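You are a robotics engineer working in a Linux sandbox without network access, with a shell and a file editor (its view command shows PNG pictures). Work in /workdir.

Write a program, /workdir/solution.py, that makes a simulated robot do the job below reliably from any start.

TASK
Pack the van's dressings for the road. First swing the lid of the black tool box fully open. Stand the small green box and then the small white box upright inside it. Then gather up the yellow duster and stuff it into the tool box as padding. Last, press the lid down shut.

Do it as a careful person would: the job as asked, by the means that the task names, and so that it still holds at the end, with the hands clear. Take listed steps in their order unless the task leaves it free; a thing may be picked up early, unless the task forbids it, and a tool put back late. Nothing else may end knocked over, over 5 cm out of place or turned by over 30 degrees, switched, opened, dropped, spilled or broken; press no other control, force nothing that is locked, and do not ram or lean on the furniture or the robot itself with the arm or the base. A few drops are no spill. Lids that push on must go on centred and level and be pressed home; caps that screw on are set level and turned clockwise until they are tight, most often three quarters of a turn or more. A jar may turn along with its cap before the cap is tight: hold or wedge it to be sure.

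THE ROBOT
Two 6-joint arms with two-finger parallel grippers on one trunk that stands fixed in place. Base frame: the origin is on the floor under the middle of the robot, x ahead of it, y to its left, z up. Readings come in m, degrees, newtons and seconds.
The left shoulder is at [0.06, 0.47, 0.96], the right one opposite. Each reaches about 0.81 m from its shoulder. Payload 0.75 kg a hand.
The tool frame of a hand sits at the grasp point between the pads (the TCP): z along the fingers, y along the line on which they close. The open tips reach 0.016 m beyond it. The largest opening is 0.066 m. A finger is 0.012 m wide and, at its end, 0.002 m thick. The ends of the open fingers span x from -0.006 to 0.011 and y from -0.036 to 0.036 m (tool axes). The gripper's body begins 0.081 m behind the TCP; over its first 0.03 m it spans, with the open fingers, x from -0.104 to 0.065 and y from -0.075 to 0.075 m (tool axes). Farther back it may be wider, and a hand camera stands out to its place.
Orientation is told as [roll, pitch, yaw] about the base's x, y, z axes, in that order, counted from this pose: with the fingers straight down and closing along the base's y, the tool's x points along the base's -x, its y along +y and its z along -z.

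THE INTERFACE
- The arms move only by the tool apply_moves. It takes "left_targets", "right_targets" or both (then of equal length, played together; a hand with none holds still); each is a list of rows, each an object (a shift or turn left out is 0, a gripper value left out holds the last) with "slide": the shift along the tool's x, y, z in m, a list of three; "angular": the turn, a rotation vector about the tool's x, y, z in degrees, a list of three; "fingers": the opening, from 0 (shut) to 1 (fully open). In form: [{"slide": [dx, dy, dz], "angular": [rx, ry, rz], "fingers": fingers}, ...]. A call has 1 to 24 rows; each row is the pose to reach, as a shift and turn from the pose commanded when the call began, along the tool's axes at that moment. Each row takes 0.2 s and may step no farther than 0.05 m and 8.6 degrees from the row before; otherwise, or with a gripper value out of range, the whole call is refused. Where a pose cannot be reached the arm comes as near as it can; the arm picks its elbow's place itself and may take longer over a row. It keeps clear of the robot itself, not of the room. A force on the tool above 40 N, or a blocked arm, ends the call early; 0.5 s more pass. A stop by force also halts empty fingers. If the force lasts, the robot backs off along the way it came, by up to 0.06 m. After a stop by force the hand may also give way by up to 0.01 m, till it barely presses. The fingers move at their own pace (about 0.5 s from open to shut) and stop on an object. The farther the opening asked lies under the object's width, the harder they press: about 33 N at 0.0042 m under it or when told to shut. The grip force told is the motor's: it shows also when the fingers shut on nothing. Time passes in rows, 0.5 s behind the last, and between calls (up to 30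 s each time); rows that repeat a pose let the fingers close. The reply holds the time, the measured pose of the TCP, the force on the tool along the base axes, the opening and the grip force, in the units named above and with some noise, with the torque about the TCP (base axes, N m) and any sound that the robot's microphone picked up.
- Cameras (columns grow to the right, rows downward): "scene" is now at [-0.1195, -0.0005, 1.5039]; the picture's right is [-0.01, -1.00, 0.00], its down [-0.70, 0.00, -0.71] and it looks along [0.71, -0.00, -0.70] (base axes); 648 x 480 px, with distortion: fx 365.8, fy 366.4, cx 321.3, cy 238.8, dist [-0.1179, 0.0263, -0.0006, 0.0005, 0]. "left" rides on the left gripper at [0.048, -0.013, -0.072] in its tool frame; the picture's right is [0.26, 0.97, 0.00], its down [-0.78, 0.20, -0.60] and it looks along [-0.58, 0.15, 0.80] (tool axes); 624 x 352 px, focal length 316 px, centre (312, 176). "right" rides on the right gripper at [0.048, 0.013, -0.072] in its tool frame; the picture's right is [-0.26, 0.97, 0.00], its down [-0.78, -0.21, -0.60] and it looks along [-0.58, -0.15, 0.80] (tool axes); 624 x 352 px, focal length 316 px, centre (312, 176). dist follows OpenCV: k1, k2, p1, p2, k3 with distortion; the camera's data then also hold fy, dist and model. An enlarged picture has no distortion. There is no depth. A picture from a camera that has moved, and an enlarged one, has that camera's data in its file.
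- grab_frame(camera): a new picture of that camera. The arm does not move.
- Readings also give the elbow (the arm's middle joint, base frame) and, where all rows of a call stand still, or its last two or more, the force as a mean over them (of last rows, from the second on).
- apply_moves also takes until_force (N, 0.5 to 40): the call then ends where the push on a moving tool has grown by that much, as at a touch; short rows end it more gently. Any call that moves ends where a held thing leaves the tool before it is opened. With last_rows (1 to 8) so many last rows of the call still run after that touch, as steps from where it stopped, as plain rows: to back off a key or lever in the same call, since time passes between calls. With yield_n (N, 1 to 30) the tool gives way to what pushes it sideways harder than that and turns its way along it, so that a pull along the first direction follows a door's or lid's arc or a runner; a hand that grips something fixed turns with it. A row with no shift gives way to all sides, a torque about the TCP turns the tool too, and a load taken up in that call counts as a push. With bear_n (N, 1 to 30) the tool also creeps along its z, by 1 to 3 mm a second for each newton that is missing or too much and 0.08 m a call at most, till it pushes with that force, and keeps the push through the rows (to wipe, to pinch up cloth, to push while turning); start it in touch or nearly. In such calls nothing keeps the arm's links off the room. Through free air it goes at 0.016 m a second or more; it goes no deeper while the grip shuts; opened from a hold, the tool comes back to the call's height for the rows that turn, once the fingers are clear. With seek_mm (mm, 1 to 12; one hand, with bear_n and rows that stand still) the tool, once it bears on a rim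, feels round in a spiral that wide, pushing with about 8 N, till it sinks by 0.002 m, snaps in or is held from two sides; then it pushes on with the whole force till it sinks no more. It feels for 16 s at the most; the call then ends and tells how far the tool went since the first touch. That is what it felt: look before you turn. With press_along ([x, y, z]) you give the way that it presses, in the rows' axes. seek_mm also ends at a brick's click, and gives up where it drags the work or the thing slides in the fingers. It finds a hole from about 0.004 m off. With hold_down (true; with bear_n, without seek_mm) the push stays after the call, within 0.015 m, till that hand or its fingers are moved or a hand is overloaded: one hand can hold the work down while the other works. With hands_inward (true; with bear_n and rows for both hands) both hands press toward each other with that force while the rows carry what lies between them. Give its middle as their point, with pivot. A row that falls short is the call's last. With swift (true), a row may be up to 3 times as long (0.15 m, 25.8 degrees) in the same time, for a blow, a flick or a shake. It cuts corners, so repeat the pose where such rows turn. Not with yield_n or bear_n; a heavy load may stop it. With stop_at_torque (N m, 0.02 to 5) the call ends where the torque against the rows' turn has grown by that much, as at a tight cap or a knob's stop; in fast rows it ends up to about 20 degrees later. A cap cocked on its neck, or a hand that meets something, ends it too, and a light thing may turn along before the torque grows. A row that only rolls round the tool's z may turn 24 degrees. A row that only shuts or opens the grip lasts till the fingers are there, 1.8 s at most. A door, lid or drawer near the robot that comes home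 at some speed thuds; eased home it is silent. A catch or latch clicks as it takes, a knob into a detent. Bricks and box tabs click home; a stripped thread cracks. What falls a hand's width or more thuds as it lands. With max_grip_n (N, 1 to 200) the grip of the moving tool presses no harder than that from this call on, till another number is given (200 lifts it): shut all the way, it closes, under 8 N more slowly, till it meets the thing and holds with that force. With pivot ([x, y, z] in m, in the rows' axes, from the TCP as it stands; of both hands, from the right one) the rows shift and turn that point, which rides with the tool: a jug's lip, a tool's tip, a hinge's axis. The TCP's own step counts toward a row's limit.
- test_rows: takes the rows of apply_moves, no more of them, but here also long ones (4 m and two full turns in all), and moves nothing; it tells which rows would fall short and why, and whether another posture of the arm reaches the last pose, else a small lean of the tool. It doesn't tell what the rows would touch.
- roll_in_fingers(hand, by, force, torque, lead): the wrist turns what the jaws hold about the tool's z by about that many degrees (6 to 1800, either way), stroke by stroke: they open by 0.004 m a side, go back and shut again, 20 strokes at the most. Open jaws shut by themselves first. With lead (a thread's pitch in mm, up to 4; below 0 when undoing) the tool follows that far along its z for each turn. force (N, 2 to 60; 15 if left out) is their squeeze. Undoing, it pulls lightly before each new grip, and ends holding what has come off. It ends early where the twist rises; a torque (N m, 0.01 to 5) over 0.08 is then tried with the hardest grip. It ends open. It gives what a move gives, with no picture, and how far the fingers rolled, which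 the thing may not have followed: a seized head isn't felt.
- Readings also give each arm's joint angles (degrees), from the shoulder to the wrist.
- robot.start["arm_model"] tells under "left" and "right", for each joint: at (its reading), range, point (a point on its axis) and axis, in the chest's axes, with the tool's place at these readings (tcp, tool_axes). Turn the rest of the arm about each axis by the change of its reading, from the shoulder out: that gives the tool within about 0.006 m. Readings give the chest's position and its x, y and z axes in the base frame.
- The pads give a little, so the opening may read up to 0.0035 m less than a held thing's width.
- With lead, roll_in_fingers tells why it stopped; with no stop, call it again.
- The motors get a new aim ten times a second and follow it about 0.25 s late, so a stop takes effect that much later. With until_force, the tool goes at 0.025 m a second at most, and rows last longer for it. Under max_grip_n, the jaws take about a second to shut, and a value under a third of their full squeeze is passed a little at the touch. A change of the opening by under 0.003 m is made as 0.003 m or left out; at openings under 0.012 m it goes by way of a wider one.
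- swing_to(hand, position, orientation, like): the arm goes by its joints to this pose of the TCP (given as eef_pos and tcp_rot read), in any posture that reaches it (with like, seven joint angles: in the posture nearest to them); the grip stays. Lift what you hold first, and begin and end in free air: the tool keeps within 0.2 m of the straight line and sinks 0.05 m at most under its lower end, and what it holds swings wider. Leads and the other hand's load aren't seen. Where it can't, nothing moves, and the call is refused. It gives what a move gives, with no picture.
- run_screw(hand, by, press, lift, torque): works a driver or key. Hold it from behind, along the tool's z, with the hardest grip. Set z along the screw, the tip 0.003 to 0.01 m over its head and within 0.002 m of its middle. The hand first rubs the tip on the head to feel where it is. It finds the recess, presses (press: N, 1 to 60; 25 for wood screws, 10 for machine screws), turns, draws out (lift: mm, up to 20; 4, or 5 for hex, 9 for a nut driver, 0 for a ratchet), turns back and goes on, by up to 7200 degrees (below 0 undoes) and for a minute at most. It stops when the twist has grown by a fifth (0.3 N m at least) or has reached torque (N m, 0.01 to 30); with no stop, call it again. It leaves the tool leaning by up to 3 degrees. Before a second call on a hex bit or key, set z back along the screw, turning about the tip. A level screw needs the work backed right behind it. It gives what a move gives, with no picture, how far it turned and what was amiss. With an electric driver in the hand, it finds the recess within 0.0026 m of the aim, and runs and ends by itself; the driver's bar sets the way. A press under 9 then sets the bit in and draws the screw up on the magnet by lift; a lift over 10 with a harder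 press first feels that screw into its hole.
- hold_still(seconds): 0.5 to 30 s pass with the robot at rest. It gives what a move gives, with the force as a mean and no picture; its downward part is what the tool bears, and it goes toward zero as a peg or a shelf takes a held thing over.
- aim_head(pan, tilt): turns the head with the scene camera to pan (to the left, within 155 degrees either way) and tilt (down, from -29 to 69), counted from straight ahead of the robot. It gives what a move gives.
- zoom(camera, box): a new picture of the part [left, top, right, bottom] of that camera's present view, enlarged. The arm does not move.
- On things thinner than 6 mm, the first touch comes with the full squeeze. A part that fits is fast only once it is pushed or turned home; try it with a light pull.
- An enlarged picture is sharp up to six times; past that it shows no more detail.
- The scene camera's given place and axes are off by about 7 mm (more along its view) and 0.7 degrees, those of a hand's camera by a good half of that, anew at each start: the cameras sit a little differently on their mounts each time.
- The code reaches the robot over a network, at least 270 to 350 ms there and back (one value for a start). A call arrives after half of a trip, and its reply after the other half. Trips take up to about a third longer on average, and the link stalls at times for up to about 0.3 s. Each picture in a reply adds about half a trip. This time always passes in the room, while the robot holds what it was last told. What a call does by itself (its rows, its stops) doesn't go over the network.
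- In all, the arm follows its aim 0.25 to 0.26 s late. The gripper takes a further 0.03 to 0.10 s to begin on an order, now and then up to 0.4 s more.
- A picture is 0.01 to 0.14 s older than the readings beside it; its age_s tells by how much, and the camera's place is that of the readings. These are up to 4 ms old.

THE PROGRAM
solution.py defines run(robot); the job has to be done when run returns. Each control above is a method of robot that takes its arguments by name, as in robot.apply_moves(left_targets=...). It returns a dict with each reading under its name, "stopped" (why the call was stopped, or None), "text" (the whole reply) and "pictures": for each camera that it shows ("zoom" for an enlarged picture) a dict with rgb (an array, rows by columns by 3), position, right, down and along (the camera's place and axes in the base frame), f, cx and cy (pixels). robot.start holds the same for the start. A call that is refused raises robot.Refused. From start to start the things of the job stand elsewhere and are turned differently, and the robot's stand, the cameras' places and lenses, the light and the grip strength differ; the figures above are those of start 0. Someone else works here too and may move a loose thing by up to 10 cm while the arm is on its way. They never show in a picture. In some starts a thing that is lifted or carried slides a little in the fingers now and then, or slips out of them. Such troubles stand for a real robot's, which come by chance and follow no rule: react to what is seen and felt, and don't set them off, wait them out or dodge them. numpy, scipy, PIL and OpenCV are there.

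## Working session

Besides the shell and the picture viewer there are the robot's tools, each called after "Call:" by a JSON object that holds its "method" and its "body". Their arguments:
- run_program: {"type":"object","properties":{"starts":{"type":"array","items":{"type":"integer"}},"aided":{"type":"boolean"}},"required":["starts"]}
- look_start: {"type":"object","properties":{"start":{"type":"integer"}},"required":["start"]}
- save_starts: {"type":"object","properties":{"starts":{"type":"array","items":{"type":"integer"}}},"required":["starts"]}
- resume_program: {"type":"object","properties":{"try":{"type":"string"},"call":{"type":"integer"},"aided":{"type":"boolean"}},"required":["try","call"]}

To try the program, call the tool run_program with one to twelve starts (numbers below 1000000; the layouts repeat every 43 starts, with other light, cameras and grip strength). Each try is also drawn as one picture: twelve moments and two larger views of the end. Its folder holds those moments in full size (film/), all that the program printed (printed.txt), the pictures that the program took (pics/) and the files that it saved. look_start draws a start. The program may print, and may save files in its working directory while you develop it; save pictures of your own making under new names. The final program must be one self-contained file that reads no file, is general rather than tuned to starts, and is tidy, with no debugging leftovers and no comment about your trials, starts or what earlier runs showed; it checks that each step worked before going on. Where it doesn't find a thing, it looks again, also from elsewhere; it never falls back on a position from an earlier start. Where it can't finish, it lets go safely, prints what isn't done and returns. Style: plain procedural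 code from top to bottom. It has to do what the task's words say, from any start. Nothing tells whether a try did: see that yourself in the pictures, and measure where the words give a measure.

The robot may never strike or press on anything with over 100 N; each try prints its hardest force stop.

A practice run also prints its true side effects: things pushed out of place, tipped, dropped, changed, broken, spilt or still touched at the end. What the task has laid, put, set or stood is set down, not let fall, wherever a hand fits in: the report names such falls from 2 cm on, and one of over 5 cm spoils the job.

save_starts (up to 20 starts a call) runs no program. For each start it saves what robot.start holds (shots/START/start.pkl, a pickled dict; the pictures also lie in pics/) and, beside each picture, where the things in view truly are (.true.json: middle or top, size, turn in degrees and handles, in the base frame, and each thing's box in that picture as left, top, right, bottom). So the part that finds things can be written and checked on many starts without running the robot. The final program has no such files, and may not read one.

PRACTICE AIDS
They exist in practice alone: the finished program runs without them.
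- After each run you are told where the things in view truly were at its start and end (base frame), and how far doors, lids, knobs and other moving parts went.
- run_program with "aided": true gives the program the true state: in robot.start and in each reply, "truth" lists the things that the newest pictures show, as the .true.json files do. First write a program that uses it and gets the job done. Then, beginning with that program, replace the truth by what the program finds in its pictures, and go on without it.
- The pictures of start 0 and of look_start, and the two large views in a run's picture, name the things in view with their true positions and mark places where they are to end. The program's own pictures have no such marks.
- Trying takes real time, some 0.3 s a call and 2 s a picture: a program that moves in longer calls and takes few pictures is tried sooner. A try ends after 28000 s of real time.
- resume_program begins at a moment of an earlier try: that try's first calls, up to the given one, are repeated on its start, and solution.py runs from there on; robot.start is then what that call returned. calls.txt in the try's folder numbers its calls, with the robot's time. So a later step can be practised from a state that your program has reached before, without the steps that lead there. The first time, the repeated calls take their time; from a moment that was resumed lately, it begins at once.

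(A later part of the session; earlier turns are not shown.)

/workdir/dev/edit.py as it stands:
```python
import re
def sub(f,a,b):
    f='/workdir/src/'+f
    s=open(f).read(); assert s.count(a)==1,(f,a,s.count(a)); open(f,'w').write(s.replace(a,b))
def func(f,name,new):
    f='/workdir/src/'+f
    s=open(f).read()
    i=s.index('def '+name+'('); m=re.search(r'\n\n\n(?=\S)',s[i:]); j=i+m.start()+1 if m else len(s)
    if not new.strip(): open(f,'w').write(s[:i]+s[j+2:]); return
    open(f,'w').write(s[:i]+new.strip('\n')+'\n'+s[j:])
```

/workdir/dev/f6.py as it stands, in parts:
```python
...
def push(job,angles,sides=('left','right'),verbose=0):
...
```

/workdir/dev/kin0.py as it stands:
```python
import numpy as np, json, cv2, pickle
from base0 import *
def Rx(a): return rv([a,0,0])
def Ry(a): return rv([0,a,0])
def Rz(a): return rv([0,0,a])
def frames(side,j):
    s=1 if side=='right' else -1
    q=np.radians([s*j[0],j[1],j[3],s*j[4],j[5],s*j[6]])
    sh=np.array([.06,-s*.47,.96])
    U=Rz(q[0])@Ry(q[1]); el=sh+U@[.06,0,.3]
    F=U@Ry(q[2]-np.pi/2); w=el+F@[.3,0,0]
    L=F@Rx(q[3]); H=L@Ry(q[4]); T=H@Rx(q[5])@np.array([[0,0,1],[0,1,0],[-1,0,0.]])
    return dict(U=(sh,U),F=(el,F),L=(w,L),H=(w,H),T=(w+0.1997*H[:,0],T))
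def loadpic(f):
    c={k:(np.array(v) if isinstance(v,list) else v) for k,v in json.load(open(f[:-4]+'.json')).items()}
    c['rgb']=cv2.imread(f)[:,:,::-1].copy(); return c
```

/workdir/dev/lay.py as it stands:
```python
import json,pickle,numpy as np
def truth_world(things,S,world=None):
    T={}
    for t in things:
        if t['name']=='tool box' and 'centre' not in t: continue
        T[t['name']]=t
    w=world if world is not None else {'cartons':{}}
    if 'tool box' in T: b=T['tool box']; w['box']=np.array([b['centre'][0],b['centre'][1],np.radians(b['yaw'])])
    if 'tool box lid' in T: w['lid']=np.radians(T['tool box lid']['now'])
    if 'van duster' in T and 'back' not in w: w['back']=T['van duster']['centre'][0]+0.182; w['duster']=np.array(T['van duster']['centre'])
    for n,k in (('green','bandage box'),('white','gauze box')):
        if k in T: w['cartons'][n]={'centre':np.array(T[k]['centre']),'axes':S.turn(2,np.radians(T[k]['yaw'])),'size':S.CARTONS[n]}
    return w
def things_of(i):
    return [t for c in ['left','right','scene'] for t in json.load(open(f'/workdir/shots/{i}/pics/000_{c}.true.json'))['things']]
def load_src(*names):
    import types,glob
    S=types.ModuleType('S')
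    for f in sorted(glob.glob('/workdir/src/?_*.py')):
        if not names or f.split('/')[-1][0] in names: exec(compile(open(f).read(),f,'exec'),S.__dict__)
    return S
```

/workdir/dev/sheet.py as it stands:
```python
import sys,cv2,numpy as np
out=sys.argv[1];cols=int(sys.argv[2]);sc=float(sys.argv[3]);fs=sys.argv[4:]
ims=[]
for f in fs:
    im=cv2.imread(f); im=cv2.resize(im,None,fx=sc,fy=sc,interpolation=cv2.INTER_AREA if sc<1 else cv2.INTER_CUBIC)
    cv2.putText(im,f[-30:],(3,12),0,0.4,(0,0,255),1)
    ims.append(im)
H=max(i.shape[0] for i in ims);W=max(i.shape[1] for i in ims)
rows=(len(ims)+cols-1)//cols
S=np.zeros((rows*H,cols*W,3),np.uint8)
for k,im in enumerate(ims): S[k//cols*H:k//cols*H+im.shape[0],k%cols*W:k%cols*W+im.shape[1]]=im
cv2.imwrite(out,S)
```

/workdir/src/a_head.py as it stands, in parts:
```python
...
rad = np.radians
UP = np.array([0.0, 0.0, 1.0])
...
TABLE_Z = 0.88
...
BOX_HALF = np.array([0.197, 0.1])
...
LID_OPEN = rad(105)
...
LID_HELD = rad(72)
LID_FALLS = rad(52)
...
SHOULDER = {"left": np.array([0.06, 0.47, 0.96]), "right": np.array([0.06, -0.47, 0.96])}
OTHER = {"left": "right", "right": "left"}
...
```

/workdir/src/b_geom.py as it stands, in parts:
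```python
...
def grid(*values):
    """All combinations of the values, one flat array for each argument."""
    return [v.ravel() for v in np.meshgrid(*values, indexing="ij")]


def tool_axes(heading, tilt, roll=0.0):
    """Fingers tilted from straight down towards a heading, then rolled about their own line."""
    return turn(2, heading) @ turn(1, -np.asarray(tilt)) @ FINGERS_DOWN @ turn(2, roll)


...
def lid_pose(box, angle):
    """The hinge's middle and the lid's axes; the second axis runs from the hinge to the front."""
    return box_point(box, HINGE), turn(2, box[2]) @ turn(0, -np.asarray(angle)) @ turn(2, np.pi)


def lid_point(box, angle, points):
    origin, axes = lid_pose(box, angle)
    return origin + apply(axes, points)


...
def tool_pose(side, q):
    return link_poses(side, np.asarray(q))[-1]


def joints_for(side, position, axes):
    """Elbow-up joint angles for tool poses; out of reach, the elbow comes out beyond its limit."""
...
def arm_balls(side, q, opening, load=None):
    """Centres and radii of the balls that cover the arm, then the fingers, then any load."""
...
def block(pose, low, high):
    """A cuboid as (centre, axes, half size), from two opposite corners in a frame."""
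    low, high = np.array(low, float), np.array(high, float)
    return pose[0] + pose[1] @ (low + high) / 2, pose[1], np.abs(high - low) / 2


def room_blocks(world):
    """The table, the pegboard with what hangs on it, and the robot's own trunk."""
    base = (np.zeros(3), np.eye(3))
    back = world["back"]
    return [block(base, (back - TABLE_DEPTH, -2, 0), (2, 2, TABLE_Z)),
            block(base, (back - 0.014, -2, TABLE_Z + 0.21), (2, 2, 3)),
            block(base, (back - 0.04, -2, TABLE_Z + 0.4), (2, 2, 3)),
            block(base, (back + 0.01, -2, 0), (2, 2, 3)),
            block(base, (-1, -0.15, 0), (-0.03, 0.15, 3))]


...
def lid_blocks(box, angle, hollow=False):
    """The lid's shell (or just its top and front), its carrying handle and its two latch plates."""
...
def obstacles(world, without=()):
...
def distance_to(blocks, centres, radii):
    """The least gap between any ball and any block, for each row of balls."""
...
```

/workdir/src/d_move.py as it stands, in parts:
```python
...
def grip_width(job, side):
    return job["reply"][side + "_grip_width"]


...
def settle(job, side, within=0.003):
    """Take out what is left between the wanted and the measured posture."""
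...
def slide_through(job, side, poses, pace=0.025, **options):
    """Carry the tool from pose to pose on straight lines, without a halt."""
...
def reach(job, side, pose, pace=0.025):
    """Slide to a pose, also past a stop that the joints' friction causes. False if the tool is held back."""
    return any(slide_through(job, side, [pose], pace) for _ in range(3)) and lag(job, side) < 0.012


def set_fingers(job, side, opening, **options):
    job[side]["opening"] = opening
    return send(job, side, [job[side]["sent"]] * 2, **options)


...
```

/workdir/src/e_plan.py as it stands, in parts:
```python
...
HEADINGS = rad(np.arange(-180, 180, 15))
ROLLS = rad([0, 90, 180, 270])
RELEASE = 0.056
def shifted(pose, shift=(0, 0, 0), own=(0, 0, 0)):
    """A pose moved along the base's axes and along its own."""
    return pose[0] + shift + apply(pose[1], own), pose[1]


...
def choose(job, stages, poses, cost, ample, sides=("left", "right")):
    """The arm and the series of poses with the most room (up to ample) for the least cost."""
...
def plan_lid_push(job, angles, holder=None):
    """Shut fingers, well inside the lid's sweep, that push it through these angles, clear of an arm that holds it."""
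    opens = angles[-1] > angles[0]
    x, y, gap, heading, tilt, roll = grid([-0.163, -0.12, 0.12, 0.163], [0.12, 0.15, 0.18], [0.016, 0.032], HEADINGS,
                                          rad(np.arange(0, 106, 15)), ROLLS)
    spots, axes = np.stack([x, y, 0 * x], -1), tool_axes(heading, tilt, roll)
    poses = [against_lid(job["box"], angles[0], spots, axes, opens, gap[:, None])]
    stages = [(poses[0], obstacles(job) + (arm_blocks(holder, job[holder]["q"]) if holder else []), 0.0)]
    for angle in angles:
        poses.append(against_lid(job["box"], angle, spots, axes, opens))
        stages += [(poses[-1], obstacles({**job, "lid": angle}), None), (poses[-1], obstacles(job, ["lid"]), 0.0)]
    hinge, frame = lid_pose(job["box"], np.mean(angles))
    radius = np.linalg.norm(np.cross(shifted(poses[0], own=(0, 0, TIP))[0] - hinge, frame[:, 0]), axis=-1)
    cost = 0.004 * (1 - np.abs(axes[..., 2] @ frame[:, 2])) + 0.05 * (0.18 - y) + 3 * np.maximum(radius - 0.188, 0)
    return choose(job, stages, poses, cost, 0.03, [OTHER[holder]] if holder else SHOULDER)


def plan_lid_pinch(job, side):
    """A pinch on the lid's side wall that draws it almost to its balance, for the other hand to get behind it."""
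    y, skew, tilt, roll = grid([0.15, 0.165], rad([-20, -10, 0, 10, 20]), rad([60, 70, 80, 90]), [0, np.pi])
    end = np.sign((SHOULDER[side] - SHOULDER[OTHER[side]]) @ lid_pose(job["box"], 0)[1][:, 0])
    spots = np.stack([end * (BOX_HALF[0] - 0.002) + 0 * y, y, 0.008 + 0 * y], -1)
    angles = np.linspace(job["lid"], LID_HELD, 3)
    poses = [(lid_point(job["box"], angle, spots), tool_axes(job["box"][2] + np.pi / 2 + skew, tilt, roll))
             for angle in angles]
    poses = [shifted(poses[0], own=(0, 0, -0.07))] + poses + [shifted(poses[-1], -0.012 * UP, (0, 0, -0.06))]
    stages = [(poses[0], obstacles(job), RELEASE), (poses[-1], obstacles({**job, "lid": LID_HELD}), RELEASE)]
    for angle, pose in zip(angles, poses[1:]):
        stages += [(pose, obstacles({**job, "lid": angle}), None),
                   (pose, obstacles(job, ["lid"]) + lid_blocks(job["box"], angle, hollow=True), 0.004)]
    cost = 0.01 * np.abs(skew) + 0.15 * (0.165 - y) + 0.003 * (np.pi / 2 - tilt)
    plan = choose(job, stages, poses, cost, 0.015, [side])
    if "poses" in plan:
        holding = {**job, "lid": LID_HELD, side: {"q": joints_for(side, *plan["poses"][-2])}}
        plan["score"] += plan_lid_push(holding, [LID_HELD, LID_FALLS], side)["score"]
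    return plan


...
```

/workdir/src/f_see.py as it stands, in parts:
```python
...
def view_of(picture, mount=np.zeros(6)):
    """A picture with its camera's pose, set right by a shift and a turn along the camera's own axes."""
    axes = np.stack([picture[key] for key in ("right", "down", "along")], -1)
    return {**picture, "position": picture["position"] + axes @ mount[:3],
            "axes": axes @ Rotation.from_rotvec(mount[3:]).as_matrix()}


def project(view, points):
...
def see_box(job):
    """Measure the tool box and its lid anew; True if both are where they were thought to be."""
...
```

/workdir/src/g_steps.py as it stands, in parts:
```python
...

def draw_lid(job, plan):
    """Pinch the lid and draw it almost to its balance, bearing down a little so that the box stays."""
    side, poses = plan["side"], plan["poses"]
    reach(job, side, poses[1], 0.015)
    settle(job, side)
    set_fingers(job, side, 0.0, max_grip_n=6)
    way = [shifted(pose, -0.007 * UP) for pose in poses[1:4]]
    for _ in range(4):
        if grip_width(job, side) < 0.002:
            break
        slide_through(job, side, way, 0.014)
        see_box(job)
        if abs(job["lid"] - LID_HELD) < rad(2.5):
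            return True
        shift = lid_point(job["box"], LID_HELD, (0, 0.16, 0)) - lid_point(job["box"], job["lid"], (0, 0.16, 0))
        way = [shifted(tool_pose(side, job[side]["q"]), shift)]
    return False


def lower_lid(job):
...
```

View /tmp/a.jpg

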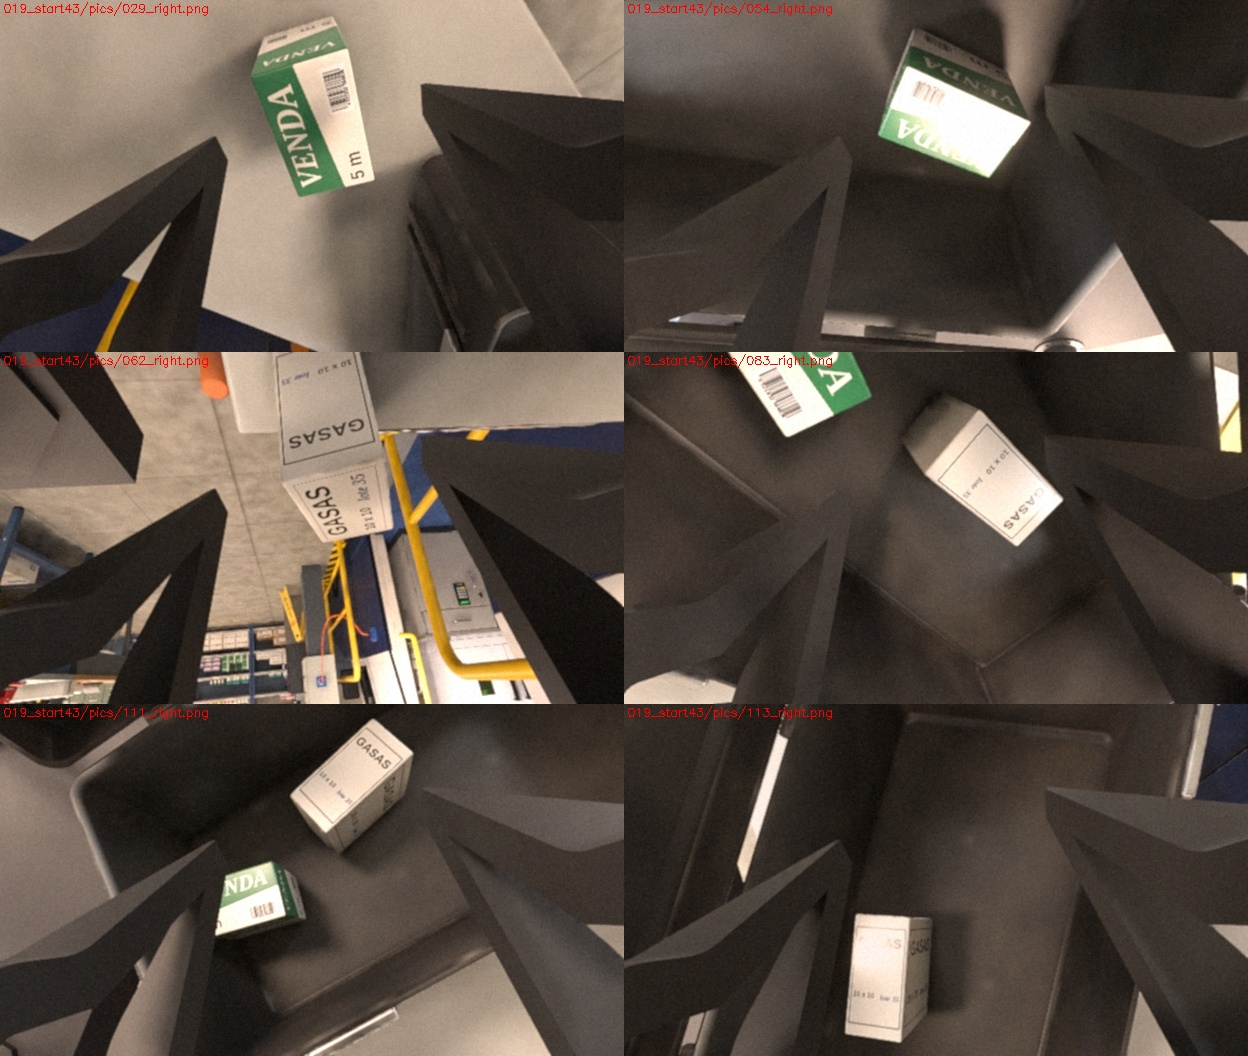

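```bash
cd /workdir/dev && python3 sheet.py /tmp/a.jpg 2 1.0 $(ls ../runs/019_start49/pics/*_right.png | grep -v 000_ | head -4) $(ls ../runs/019_start73/pics/*_right.png | grep -v 000_ | sed -n 3,4p); python3 showlog.py ../runs/019_start49 22 42 | grep -v "flat\|zoom\| 0\.[123][0-9]$" | cut -c1-130;  python3 showlog.py ../runs/019_start73 52 66 | grep -v "flat\|zoom" | cut -c1-130; python3 showlog.py ../runs/019_start73 116 169 | grep -v "plan_lid\|zoom" | sed 's/stops so far: 1, the hardest at 60 N//' | cut -c1-130
```

```text
22 ap r 44.0 [508 -227 1003] e [3 0 0] F [-14 -5 -2] g65.9/0
23 grab_frame right
   # fit green up [ 0.339 -0.118  0.905] 47 0.82
24 ap r 51.2 [300 -469 1159] e [1 1 1] F [10 2 3] g65.9/0
   # fit white up [ 0.404 -0.308  0.92 ] 143 0.84
   # choose_end -> 1
   # TAKE green right room 0.0
26 ap r 67.8 [300 -195 948] e [-1 -3 0] F [3 -2 5] g65.9/0
27 grab_frame right
   # fit green up [ 0.404 -0.107  0.918] 147 0.90
   # take_carton green -> False
28 ap r 75.2 [300 -469 1156] e [1 1 -1] F [3 1 -8] g65.9/0
29 ap r 76.2 [300 -470 1157] e [0 0 0] F [2 1 -8] g65.9/0
   # plan_look right room 0.034 pick None cpu 0.0
36 ap r 88.0 [427 -204 1021] e [-2 -2 -5] F [-5 -4 4] g65.9/0
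37 ap r 89.2 [430 -202 1026] e [1 1 0] F [-14 -4 -1] g65.9/0
38 grab_frame right
   # fit green up [ 0.353 -0.134  0.921] 48 0.91
   # TAKE green right room 0.007
39 ap r 100.3 [367 -242 1039] e .. F [14 1 0] g65.9/0
40 ap r 104.6 [314 -210 951] e [-1 -2 -2] F [-8 -8 2] g65.9/0
41 ap r 105.8 [317 -208 952] e [2 0 -1] F [-7 -8 0] g65.9/0
42 grab_frame right
52 ap r 144.6 [340 -84 1046] e [3 -6 36] F [12 20 7] g65.6/0
53 ap r 146.4 [336 -78 1009] e [-1 -1 -1] F [0 1 7] g65.6/0
54 grab_frame right
   # fit green up [ 0.355 -0.09   0.914] 119 0.85
   # TAKE white right room 0.048
55 ap r 155.3 [409 -229 1078] e .. F [0 2 4] g65.6/0
56 ap r 159.6 [360 -367 988] e [-2 -1 -2] F [0 2 4] g65.6/0
57 ap r 160.8 [361 -367 989] e [-1 -1 -1] F [-14 -3 -3] g65.6/0
58 grab_frame right
   # fit white up [ 0.309 -0.345  0.919] 157 0.80
   # take_carton white -> False
59 ap r 167.9 [299 -470 1156] e [-1 0 -1] F [2 2 -8] g65.6/0
   # fit white up [ 0.318 -0.343  0.92 ] 152 0.90
   # TAKE white right room 0.048
61 ap r 176.6 [361 -366 988] e [-1 0 -3] F [1 0 5] g65.6/0
62 grab_frame right
   # fit white up [ 0.309 -0.345  0.92 ] 158 0.79
   # take_carton white -> False
63 ap r 183.7 [300 -471 1156] e [1 -1 -1] F [4 -1 -4] g65.6/0
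   # fit white up [ 0.318 -0.343  0.92 ] 152 0.90
   # TAKE white right room 0.048
65 ap r 190.9 [271 -322 987] e [-2 -2 -3] F [1 -1 5] g65.6/0
66 ap r 192.1 [272 -321 987] e [-1 -2 -3] F [-7 -8 -5] g65.6/0
   # fitbox [0.345 0.037] -91.8 lid 105.1  0.53
116 ap l 323.1 [298 471 1155] e [-1 1 -2] F [12 -1 7] g55.9/0
117 ap l 328.8 [454 335 1179] e .. F [0 0 6] g55.9/0
118 ap l 330.8 [437 231 1160] e [0 1 -2] F [2 1 7] g55.9/0
119 ap l 333.7 [507 227 1160] e [0 0 -1] F [-12 7 -2] g55.9/0
120 ap l 338.8 [509 230 1161] e [3 3 0] F [-4 3 1] g4.9/6 G[353 -89 916]118/0 W[315 -7 924]130/0 box[346 34 941]-92/0
121 ap l 342.7 [411 232 1164] e [-2 1 8] F [10 -10 8] g4.6/6 lid86.8 G[345 -100 916]125/0 W[298 -23 924]137/0 box[325 22 941]-86/0
   # fitbox [0.324 0.025] -85.4 lid 87.0  0.67
123 ap l 346.2 [370 229 1156] e [-1 2 7] F [7 -10 6] g4.9/6 lid72.0
   # fitbox [0.324 0.025] -85.4 lid 72.5  0.70
   # draw_lid -> True
125 ap r 351.8 [299 -470 1154] e [-1 0 -4] F [10 0 7] g0.0/6
126 ap r 358.0 [463 -187 1184] e [-16 -49 -1] F [-15 -8 -13] g0.0/6 lid71.9
127 ap r 359.2 [467 -189 1183] e [-12 -52 -2] F [8 1 8] g0.0/0 lid71.4  stopped in row 3 (right hand): the force on the tool passe
128 sw r 360.3 [467 -190 1182] e [0 0 0] F [6 4 5] g0.0/0 lid71.5 
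   # travel right -> False
129 ap l 361.9 [370 230 1155] e [-2 2 6] F [-1 2 -1] g56.4/0 lid105.0 G[344 -100 916]125/0 W[296 -23 924]137/0 box[324 22 941]-86/
130 ap l 364.2 [314 228 1144] e [2 0 1] F [6 -12 0] g56.4/0 
131 ap l 370.2 [304 457 1142] e [4 -13 -15] F [-8 0 -10] g56.4/0 
132 ap l 371.6 [301 468 1162] e [1 -2 5] F [-10 -1 -11] g56.4/0 
133 ap r 377.5 [300 -470 1154] e [1 0 -3] F [13 1 8] g0.0/0 
134 ap r 378.5 [300 -471 1154] e [1 -1 -4] F [12 1 8] g0.0/0 
   # fitbox [0.323 0.025] -85.4 lid 104.5  0.56
136 ap r 383.0 [300 -471 1154] e [1 -1 -4] F [-1 1 -1] g55.9/0 
137 ap r 388.7 [456 -323 1171] e .. F [0 1 5] g55.9/0 
138 ap r 391.4 [422 -163 1160] e [-1 0 -1] F [1 0 5] g55.9/0 
139 ap r 394.2 [492 -158 1162] e [-1 0 1] F [-10 -11 -3] g55.9/0 
140 ap r 399.3 [493 -158 1163] e [1 -1 2] F [-4 -3 1] g4.9/6 W[297 -23 924]137/0 
141 ap r 403.0 [403 -170 1161] e [2 -5 5] F [12 11 5] g5.1/7 lid104.5 G[275 -78 916]111/0 W[246 7 924]124/0 box[283 45 941]-99/0 
   # fitbox [0.283 0.047] -98.4 lid 103.6  0.61
143 ap r 407.6 [316 -158 1158] e [1 -6 5] F [5 8 5] g5.4/6 lid73.7 
   # fitbox [0.283 0.047] -98.3 lid 74.0  0.65
   # draw_lid -> True
145 ap l 413.8 [301 468 1162] e [1 -2 5] F [-7 0 -9] g0.0/0 
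146 ap l 419.6 [466 237 1173] e [-8 40 -15] F [-13 5 -8] g0.0/0 lid73.6 
147 ap l 421.4 [474 196 1194] e [0 -2 7] F [-15 5 -9] g0.0/0 
148 ap l 422.6 [473 193 1193] e [0 -4 6] F [1 -1 6] g0.0/0 
149 ap l 423.9 [474 197 1187] e [1 -1 0] F [1 -2 4] g0.0/0 
150 ap r 426.4 [316 -158 1158] e [1 -6 5] F [0 -3 -1] g56.4/0 lid84.2 
151 ap r 428.5 [255 -159 1144] e [0 -1 -4] F [2 13 0] g56.4/0 
152 ap r 434.8 [280 -316 1144] e .. F [1 2 -8] g56.4/0 
153 ap r 438.3 [299 -470 1157] e [-1 0 -1] F [-9 2 -10] g56.4/0 
154 ap l 442.3 [374 210 1175] e [1 -2 1] F [14 -2 6] g0.0/0 lid-0.0 heard: click 
155 ap l 448.0 [318 438 1153] e [18 -31 -4] F [2 -1 -9] g0.0/0 
156 ap l 449.9 [302 468 1161] e [2 -2 3] F [1 -1 -8] g0.0/0 
   # fitbox [0.284 0.049] -98.3 lid 0.2  0.56
   # plan_box_shift left room 0.013 pick None cpu 0.1
158 ap l 457.2 [137 50 1040] e [1 1 -3] F [2 16 -7] g0.0/0 
159 ap l 462.6 [225 48 989] e [-3 -2 -4] F [-9 17 -5] g0.0/0 G[337 -76 916]114/0 W[304 7 924]127/0 box[339 47 941]-96/0 
160 ap l 464.7 [196 49 1038] e [2 0 -5] F [1 0 -8] g0.0/0 box[340 47 941]-96/0 
161 ap l 470.2 [302 467 1162] e [2 -3 5] F [10 -1 6] g0.0/0 
   # fitbox [0.34  0.051] -95.7 lid 0.2  0.40
   # fitbox [0.34  0.051] -95.7 lid 0.2  0.41
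164 ap l 476.9 [280 105 1107] e [0 -2 1] F [-10 18 -12] g0.0/0 
165 ap l 479.0 [280 105 1075] e [2 -3 0] F [11 -17 11] g0.0/0 
166 ap l 483.4 [280 106 1075] e [1 -2 1] F [11 -17 20] g0.0/0 box[339 47 941]-96/0 
167 sw l 484.5 [280 105 1075] e [0 0 0] F [3 -6 6] g0.0/0 
168 ap l 486.1 [279 108 1105] e [0 1 -1] F [-10 16 -11] g0.0/0 
   # press_lid -> True
169 ap l 490.3 [299 470 1154] e [0 0 -3] F [12 -2 8] g0.0/0 
```

View /tmp/a.jpg

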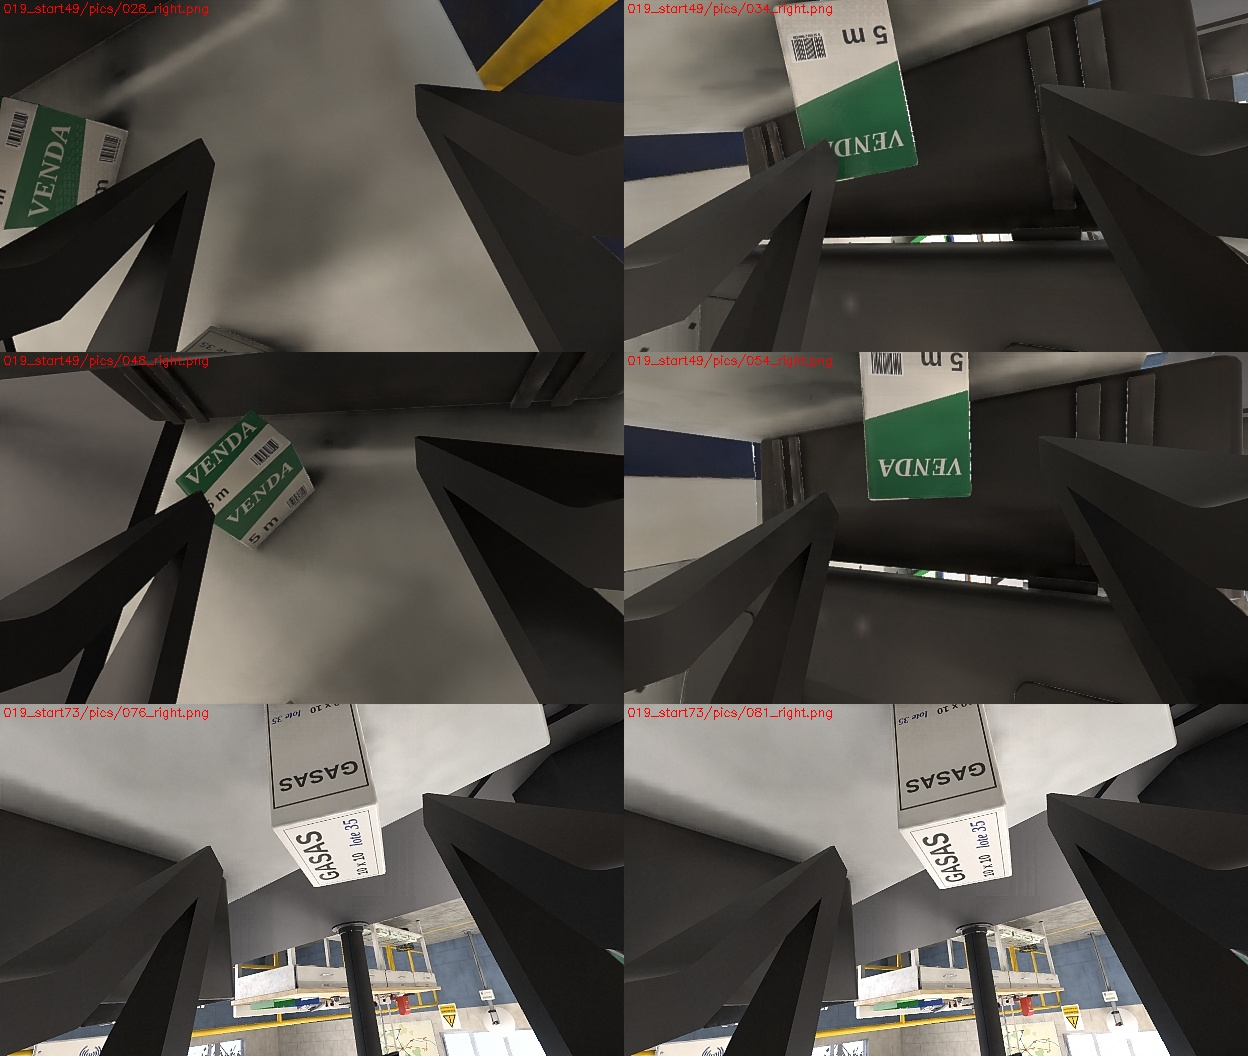

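```bash
cd /workdir/dev && cat > t7.py <<'EOF'
import pickle,glob,os
from lay import *
S=load_src('a','b'); globals().update({k:v for k,v in S.__dict__.items() if k[0]!='_'})
L=pickle.load(open('../runs/019_start73/log.pkl','rb'))
for i in (125,126,127):
    d=L[i]; q=rad(np.delete(d['right_joint angles'],2)); w={**d['world']}; w['box']=np.array([.325,.022,rad(-86)])
    c,r=arm_balls('right',q,0.0); B=obstacles(w)
    D=np.array([[distance_to([bb],c[j:j+1],r[j:j+1]) for j in range(len(r))] for bb in B])
    print(i+1,np.degrees(q).round(),np.degrees(d['want']['right']).round(),(D.min(1)*1000).round().astype(int),D.argmin(1)[:4],d['right_moment'])
print(L[126]['text'][-600:])
for f in sorted(glob.glob('../runs/*/log.pkl')):
    L=pickle.load(open(f,'rb')); last={}; tcp={}
    for i,d in enumerate(L):
        if not isinstance(d,dict): break
        for s in('left','right'):
            if s+'_eef_pos' in d: tcp.setdefault(s,[]).append(np.array(d[s+'_eef_pos']))
        for t in d.get('truth',[]):
            if t['name'] in('bandage box','gauze box','van duster','tool box','torch') and 'centre' in t:
                c=np.array(t['centre']); n=t['name']
                if n in last and np.linalg.norm(c-last[n])>.015 and min(np.linalg.norm(p-last[n]) for s in tcp for p in tcp[s][-3:])>.15 and n!='tool box' and abs(c[2]-last[n][2])<.003: print(f,i+1,n,last[n],c)
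                last[n]=c
EOF
python3 t7.py
```

```text
126 [  25.   10.   61.   26.   80. -121.] [  27.   17.   53.   32.   78. -136.] [218  31  23  55 272 431 169 269 169  19 141  87 303 246 292] [ 0 42 42 42] [0.21, -0.14, -0.11]
127 [  24.   11.   60.   27.   82. -125.] [  27.   17.   53.   32.   78. -136.] [217  26  19  50 273 433 169 272 169  24 143  92 307 247 295] [ 0 42 42 42] [1.05, -1.35, -0.35]
128 [  24.   11.   60.   26.   81. -125.] [  24.   11.   60.   27.   82. -125.] [217  26  19  50 273 433 169 271 168  24 143  91 307 247 294] [ 0 42 42 42] [0.14, -0.26, -0.18]
right_moment: [1.05, -1.35, -0.35]
right_grip_width: 0.0
right_finger_force: 0.0
right_joint angles: [24.3, 11.3, 0.0, 59.6, 26.6, 81.5, -125.4]
right_elbow: [0.1671, -0.422, 1.2431]
right joints allow a turn about the tool's z of: [290.0, -50.0]
chest position: [-0.0005, -0.0005, 0.9599]
chest axes: [[1.0, 0.0002, 0.0006], [-0.0002, 1.0, 0.0005], [-0.0006, -0.0005, 1.0]]
head pan, tilt: [0.0, 50.1]
stops so far: 1, the hardest at 60 N
stopped in row 3 (right hand): the force on the tool passed its limit at 60 N (the readings are from after the stop); the commanded pose is now the measured one
../runs/012_start19/log.pkl 90 bandage box [ 0.347 -0.062  0.916] [ 0.328 -0.049  0.916]
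../runs/012_start19/log.pkl 90 gauze box [0.364 0.04  0.924] [0.321 0.055 0.924]
../runs/012_start19/log.pkl 90 van duster [0.338 0.166 0.902] [0.267 0.171 0.902]
../runs/012_start19/log.pkl 91 gauze box [0.321 0.055 0.924] [0.302 0.063 0.924]
../runs/012_start19/log.pkl 91 van duster [0.267 0.171 0.902] [0.237 0.174 0.902]
../runs/012_start19/log.pkl 92 bandage box [ 0.319 -0.039  0.916] [0.442 0.088 0.916]
../runs/012_start19/log.pkl 92 gauze box [0.302 0.063 0.924] [0.391 0.174 0.924]
../runs/012_start19/log.pkl 92 van duster [0.237 0.174 0.902] [0.26  0.264 0.902]
../runs/014_start66/log.pkl 168 bandage box [0.502 0.069 0.916] [0.432 0.054 0.917]
../runs/014_start66/log.pkl 168 gauze box [0.446 0.151 0.924] [0.397 0.148 0.924]
../runs/014_start66/log.pkl 169 bandage box [0.432 0.054 0.917] [ 0.411 -0.174  0.917]
../runs/014_start66/log.pkl 169 gauze box [0.397 0.148 0.924] [ 0.421 -0.072  0.925]
../runs/014_start66/log.pkl 187 bandage box [ 0.391 -0.186  0.916] [ 0.313 -0.143  0.916]
../runs/014_start66/log.pkl 187 gauze box [ 0.405 -0.083  0.924] [ 0.361 -0.051  0.924]
../runs/014_start66/log.pkl 188 bandage box [ 0.313 -0.143  0.916] [ 0.306 -0.158  0.918]
../runs/014_start66/log.pkl 194 gauze box [ 0.347 -0.063  0.924] [ 0.331 -0.061  0.922]
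../runs/016_start66/log.pkl 31 gauze box [ 0.503 -0.294  0.92 ] [ 0.513 -0.312  0.92 ]
../runs/019_start73/log.pkl 121 gauze box [ 0.315 -0.007  0.924] [ 0.298 -0.023  0.924]
../runs/019_start73/log.pkl 121 van duster [0.353 0.113 0.898] [0.322 0.101 0.898]
../runs/019_start73/log.pkl 141 bandage box [ 0.344 -0.1    0.916] [ 0.275 -0.078  0.916]
../runs/019_start73/log.pkl 141 gauze box [ 0.297 -0.023  0.924] [0.246 0.007 0.924]
../runs/019_start73/log.pkl 141 van duster [0.322 0.101 0.898] [0.299 0.122 0.898]
../runs/019_start73/log.pkl 159 bandage box [ 0.275 -0.078  0.916] [ 0.337 -0.076  0.916]
```

```bash
cd /workdir/dev && ls ../runs/019_start73/film; cat > t8.py <<'EOF'
import pickle,glob,cv2
from lay import *
from kin0 import loadpic
S=load_src('a','b','f'); globals().update({k:v for k,v in S.__dict__.items() if k[0]!='_'})
L=pickle.load(open('../runs/019_start73/log.pkl','rb'))
q=rad(np.delete(L[126]['right_joint angles'],2)); c,r=arm_balls('right',q,0.0)
print(c[42:47].round(3), c[[28,34,35,41]].round(3))
ims=[]
for i,back in ((30,.555),(23,.705),(42,.605)):
    p=loadpic(f'../shots/{i}/pics/000_scene.png'); v=view_of(p)
    K=[t for t in things_of(i) if 'key' in t['name'] and 'ramp' in t['name']] or [t for t in things_of(i) if 'key' in t['name']]
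    k=np.array(K[0]['centre']); u,w=project(v,k+[0,-.05,.05]); u,w=int(u),int(w)
    im=cv2.resize(p['rgb'][max(w-50,0):max(w-50,0)+100,u-55:u+55,::-1],None,fx=4,fy=4,interpolation=cv2.INTER_CUBIC)
    for dx in (.029,0,-.026,-.06):
        for z in (1.28,1.31):
            a,b=project(v,np.array([k[0]+dx,k[1],z])); cv2.circle(im,(int((a-u+55+.5)*4),int((b-max(w-50,0)+.5)*4)),2,(0,0,255) if z<1.3 else (0,255,0),-1)
    ims.append(im)
cv2.imwrite('/tmp/a.jpg',np.hstack(ims))
EOF
python3 t8.py
```

```text
00_0s.png
01_22s.png
02_43s.png
03_75s.png
04_114s.png
05_137s.png
06_177s.png
07_214s.png
08_267s.png
09_339s.png
10_399s.png
11_490s.png
[[ 0.504 -0.249  1.25 ]
 [ 0.493 -0.269  1.233]
 [ 0.432 -0.253  1.279]
 [ 0.388 -0.24   1.292]
 [ 0.36  -0.219  1.287]] [[ 0.465 -0.194  1.295]
 [ 0.414 -0.282  1.217]
 [ 0.482 -0.202  1.294]
 [ 0.431 -0.29   1.216]]
```

View /tmp/a.jpg

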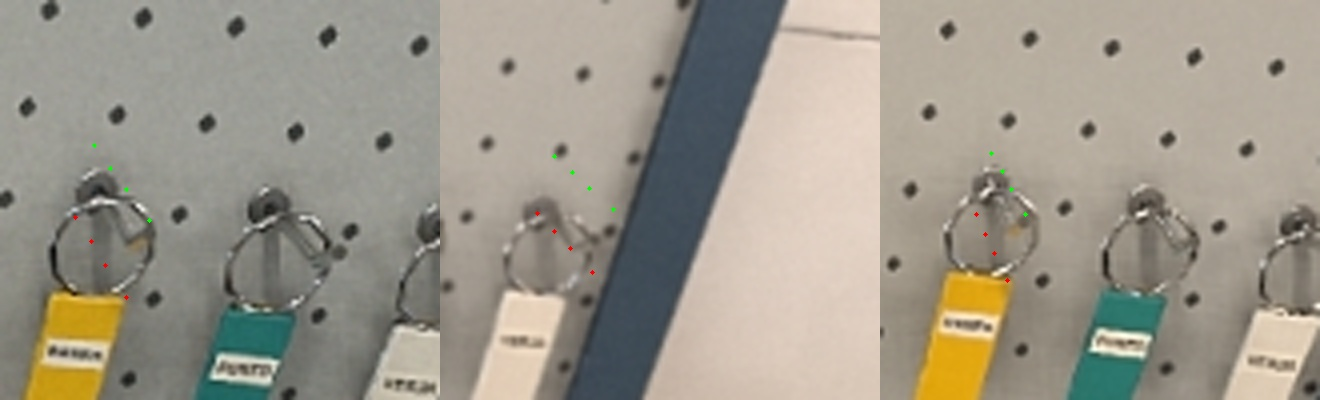

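```bash
cd /workdir/dev && python3 - <<'EOF'
from edit import *
sub('b_geom.py','''            block(base, (back - 0.04, -2, TABLE_Z + 0.4), (2, 2, 3)),
''','''            block(base, (back - 0.08, -2, TABLE_Z + 0.4), (2, -0.1, 3)),
            block(base, (back - 0.08, -2, TABLE_Z + 0.46), (2, 2, 3)),
''')
sub('b_geom.py','the pegboard with what hangs on it,','the pegboard with its hooks and what hangs on them,')
func('e_plan.py','plan_lid_pinch','''
def plan_lid_pinch(job, side):
    """A pinch on the lid's side wall that turns it almost to its balance, for the other hand to get behind it."""
    y, skew, tilt, roll = grid([0.15, 0.165], rad([-20, -10, 0, 10, 20]), rad([50, 60, 70, 80]), [0, np.pi])
    end = np.sign((SHOULDER[side] - SHOULDER[OTHER[side]]) @ lid_pose(job["box"], 0)[1][:, 0])
    spots = np.stack([end * (BOX_HALF[0] - 0.002) + 0 * y, y, 0.008 + 0 * y], -1)
    angles = np.linspace(job["lid"], LID_HELD, 3)
    poses = [(lid_point(job["box"], angle, spots),
              tool_axes(job["box"][2] + np.pi / 2 + skew, tilt + job["lid"] - angle, roll)) for angle in angles]
    poses = [shifted(poses[0], own=(0, 0, -0.07))] + poses + [shifted(poses[-1], -0.005 * UP, (0, 0, -0.06))]
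    stages = [(poses[0], obstacles(job), RELEASE), (poses[-1], obstacles({**job, "lid": LID_HELD}), RELEASE)]
    for angle, pose in zip(angles, poses[1:]):
        stages += [(pose, obstacles({**job, "lid": angle}), None),
                   (pose, obstacles(job, ["lid"]) + lid_blocks(job["box"], angle, hollow=True), 0.004)]
    plan = choose(job, stages, poses, 0.02 * np.abs(skew) + 0.15 * (0.165 - y), 0.018, [side])
    if "poses" in plan:
        holding = {**job, "lid": LID_HELD, side: {"q": joints_for(side, *plan["poses"][-2])}}
        plan["score"] += plan_lid_push(holding, [LID_HELD, LID_FALLS], side)["score"]
    return plan
''')
func('g_steps.py','draw_lid','''
def draw_lid(job, plan):
    """Pinch the lid and turn it almost to its balance, bearing down a little so that the box stays."""
    side, poses = plan["side"], plan["poses"]
    reach(job, side, poses[1], 0.015)
    settle(job, side)
    set_fingers(job, side, 0.0, max_grip_n=20)
    way = [shifted(pose, -0.005 * UP) for pose in poses[1:4]]
    for _ in range(4):
        if grip_width(job, side) < 0.002:
            break
        slide_through(job, side, way, 0.014)
        see_box(job)
        if abs(job["lid"] - LID_HELD) < rad(2.5):
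            return True
        shift = lid_point(job["box"], LID_HELD, (0, 0.16, 0)) - lid_point(job["box"], job["lid"], (0, 0.16, 0))
        way = [shifted(tool_pose(side, job[side]["q"]), shift)]
    return False
''')
EOF
cat > f8.py <<'EOF'
from lay import *
S=load_src('a','b','c','e'); globals().update({k:v for k,v in S.__dict__.items() if k[0]!='_'})
def d(p,w=None):
    if 'side' not in p: return '     none    '
    z=p['poses'][1][1][:,2]
    return '%s%3d t%3d h%4d'%(p['side'][0],max(-99,p['room']*1000),np.degrees(np.arccos(-z[2])),np.degrees(np.arctan2(z[1],z[0])))
for i in (7,11,12,16,18,19,20,23,28,29,30,32,37,38,42):
    w=truth_world(things_of(i),S); w['variety']=0; w['random']=np.random.default_rng(0); w['lid']=LID_OPEN; w['cartons']={}
    if i in (11,30): w['box'][0]-=.037
    line='%2d '%i
    for s in SHOULDER:
        p=plan_lid_pinch(w,s); line+=' | '+d(p)
        if 'side' in p:
            w2={**w,'lid':LID_HELD,s:{'q':joints_for(s,*p['poses'][-2])}}
            q=plan_lid_push(w2,np.linspace(LID_HELD,rad(52),3),s); line+=' > '+d(q,w2)+' %3d'%(p['score']*1e3)
    print(line,flush=True)
EOF
python3 f8.py; cat p15.py | head -40
```

```text
 7  | l 20 t 79 h   0 > r 22 t 90 h  75  27 | r 20 t 79 h -10 > l 28 t 59 h -75  31
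11  | l 12 t 79 h   6 > r  9 t 75 h  75   3 | r 20 t 70 h  -3 > l  9 t 29 h   0  12
12  | l 20 t 79 h  10 > r 22 t 90 h  75  26 | r 20 t 79 h   0 > l 28 t 59 h -75  37
16  | l 20 t 79 h  11 > r  6 t 75 h  59   4 | r 20 t 79 h  -8 > l  8 t 75 h -75   9
18  | l 20 t 79 h   8 > r 15 t105 h  90  20 | r 20 t 79 h  -1 > l 19 t 45 h -59  28
19  | l 18 t 70 h  10 > r 22 t 90 h  75  26 | r 20 t 79 h   0 > l 28 t 59 h -75  36
20  | l 18 t 70 h  17 > r  1 t 59 h  59  -8 | r 19 t 79 h  -3 > l 26 t 45 h -75  30
23  | l 20 t 79 h  20 > r 12 t 90 h  59   7 |      none    
28  | l 16 t 70 h  20 > r 22 t 90 h  75  21 | r 20 t 79 h   0 > l 27 t 45 h -75  36
29  | l 20 t 79 h  20 > r 22 t 90 h  75  22 | r 20 t 79 h -10 > l 22 t 90 h -75  24
30  | l 12 t 49 h  15 > r  9 t 75 h  75   2 | r 20 t 70 h  -4 > l  3 t 59 h -59   3
32  | l 20 t 79 h  14 > r 23 t105 h  75  25 | r 20 t 79 h  -5 > l 10 t 59 h -75  15
37  |      none     | r 20 t 70 h -13 > l -2 t 59 h -75 -13
38  | l 20 t 79 h  13 > r 23 t105 h  75  25 | r 20 t 79 h  -6 > l 15 t 45 h -59  17
42  | l 13 t 79 h  10 > r  3 t 90 h  59  -6 | r 13 t 79 h   0 > l  4 t 59 h -59   0
from p6 import *
import functools
def collect():
    out=[]
    for run in sorted(glob.glob('/workdir/runs/01[23]_*')):
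        P=run_pics(run); cart=[];box=[]
        for f,c,T,now,e in P[1:]:
            if e['tag']!='zoom': continue
            w=truth_world(T.values(),S)
            if e['args']['box'][3]-e['args']['box'][1]<200:
                if not cart: cart=[(c,w)]
            elif not box: box=[(c,w)]
        out.append((run[-7:],P[0][1],cart,box))
    return out
D=collect()
def ev(cm):
    EB=[];EC=[]
    for name,c0,cart,box in D:
        m=cm(S.view_of(c0))
        for c,w in box:
            tr=np.array([*w['box'],w['lid']])
            fit,sc=S.fit_box(S.view_of(c,m),tr+np.stack(S.grid([-.02,0,.02],[-.02,0,.02],[-.1,0,.1],[0]),-1)); EB.append((fit-tr)*[1e3,1e3,57.3,57.3])
        for c,w in cart:
            for n in S.CARTONS:
                k,sc=S.fit_carton(S.view_of(c,m),n,S.CARTONS[n],w['cartons'][n]['centre'],.03,False)
                if sc>.7: EC.append((k['centre']-w['cartons'][n]['centre'])[:2]*1e3)
    print('box',np.mean(EB,0).round(1),np.std(EB,0).round(1),'cartons',len(EC),np.mean(EC,0).round(1),np.std(EC,0).round(1),flush=True)
if __name__=='__main__':
    ev(S.camera_mount)
    def cm2(view):
        mount=np.zeros(6); lv=np.log(S.blur(view['rgb'],.5)+10); im=lv.max(-1)+1.2*np.ptp(lv,axis=-1)
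        dark=np.nanmedian(S.sample(view,im,S.DECK_MIDDLE+np.stack(S.grid(np.linspace(.05,.19,8),np.linspace(-.35,.35,20),[0]),-1)))
        im=np.tanh(np.maximum(im-dark,0)/K)
        for reach, spread in ((0.012, 1), (0.003, 0.5)):
            image = S.blur(im, 0.6 * reach * S.pixels_per_metre(view, S.DECK_MIDDLE))
            mount = S.refine(functools.partial(S.mount_score, view, image, reach), mount, spread * S.MOUNT_ERROR, 25)[0]
        return mount
    for K in (.6,1.2,2.4): ev(cm2)
```

```bash
cd /workdir/dev && python3 - <<'EOF'
from edit import *
sub('e_plan.py','''    y, skew, tilt, roll = grid([0.15, 0.165], rad([-20, -10, 0, 10, 20]), rad([50, 60, 70, 80]), [0, np.pi])
''','''    y, skew, tilt, along, roll = grid([0.15, 0.165], rad([-20, -10, 0, 10, 20]), rad(np.arange(50, 91, 10)),
                                      [0, 0.5, 1], [0, np.pi])
''')
sub('e_plan.py','''              tool_axes(job["box"][2] + np.pi / 2 + skew, tilt + job["lid"] - angle, roll)) for angle in angles]''',
'''              tool_axes(job["box"][2] + np.pi / 2 + skew, tilt + along * (job["lid"] - angle), roll))
             for angle in angles]''')
sub('e_plan.py','''0.02 * np.abs(skew) + 0.15 * (0.165 - y), 0.018, [side])''','''0.02 * np.abs(skew) + 0.15 * (0.165 - y) + 0.01 * (1 - along), 0.018, [side])''')
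sub('e_plan.py','''        plan["score"] += plan_lid_push(holding, [LID_HELD, LID_FALLS], side)["score"]
''','''        push = plan_lid_push(holding, [LID_HELD, LID_FALLS], side)
        plan.update(score=plan["score"] + push["score"], room=min(plan["room"], push["room"]))
''')
sub('e_plan.py','''    x, y, gap, heading, tilt, roll = grid([-0.163, -0.12, 0.12, 0.163], [0.12, 0.15, 0.18], [0.016, 0.032], HEADINGS,
                                          rad(np.arange(0, 106, 15)), ROLLS)''','''    x, y, gap, heading, tilt, roll = grid([-0.165, -0.12, 0.12, 0.165], [0.09, 0.12, 0.15, 0.18], [0.016, 0.032],
                                          HEADINGS, rad(np.arange(0, 121, 15)), rad(np.arange(0, 360, 45)))''')
EOF
time python3 f8.py
```

```text
 7  | l 20 t 80 h   0 > r 23 t 90 h  90  29 | r 20 t 80 h -10 > l 25 t 75 h -90  30
11  | l 13 t 59 h  -3 > r 13 t 75 h  75  10 | r  9 t 70 h  -3 > l  9 t 29 h   0  12
12  | l 20 t 80 h  10 > r 23 t 90 h  90  28 | r 20 t 80 h   0 > l 25 t 75 h -90  34
16  | l  7 t 90 h   1 > r  7 t 75 h  59   7 | r 16 t 90 h   1 > l 16 t 45 h -44  16
18  | l 20 t 80 h   8 > r 20 t 90 h  75  23 | r 20 t 80 h  -1 > l 23 t 29 h -45  30
19  | l 18 t 70 h  10 > r 23 t 90 h  90  28 | r 20 t 80 h   0 > l 28 t 45 h -75  37
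20  | l  2 t 70 h  17 > r  2 t 59 h  59  -6 | r 19 t 80 h  -3 > l 26 t 45 h -75  30
23  | l 15 t 90 h   0 > r 15 t 90 h  59  10 | r 16 t 90 h   0 > l 16 t 90 h -75  18
28  | l 20 t 90 h   0 > r 23 t 90 h  90  26 | r 20 t 80 h   0 > l 28 t 45 h -75  37
29  | l 20 t 90 h   0 > r 21 t105 h  75  23 | r 20 t 90 h   0 > l 24 t 75 h -75  27
30  | l 12 t 59 h  -4 > r 13 t 90 h  59   8 | r  5 t 70 h  -4 > l  5 t 45 h -44   8
32  | l 20 t 90 h  -5 > r 24 t105 h  75  26 | r 14 t 80 h  -5 > l 14 t 45 h -44  18
37  | l 17 t 90 h  -3 > r 30 t 75 h  90  30 | r  1 t 70 h -13 > l  1 t 75 h -75   1
38  | l 20 t 80 h  13 > r 28 t 90 h  90  29 | r 13 t 80 h  -6 > l 13 t 75 h -59  21
42  | l  5 t 59 h   0 > r  5 t 90 h  59  -2 | r  6 t 80 h   0 > l  6 t 45 h -44   2
real	0m37.783s
user	0m35.172s
sys	0m2.791s
```

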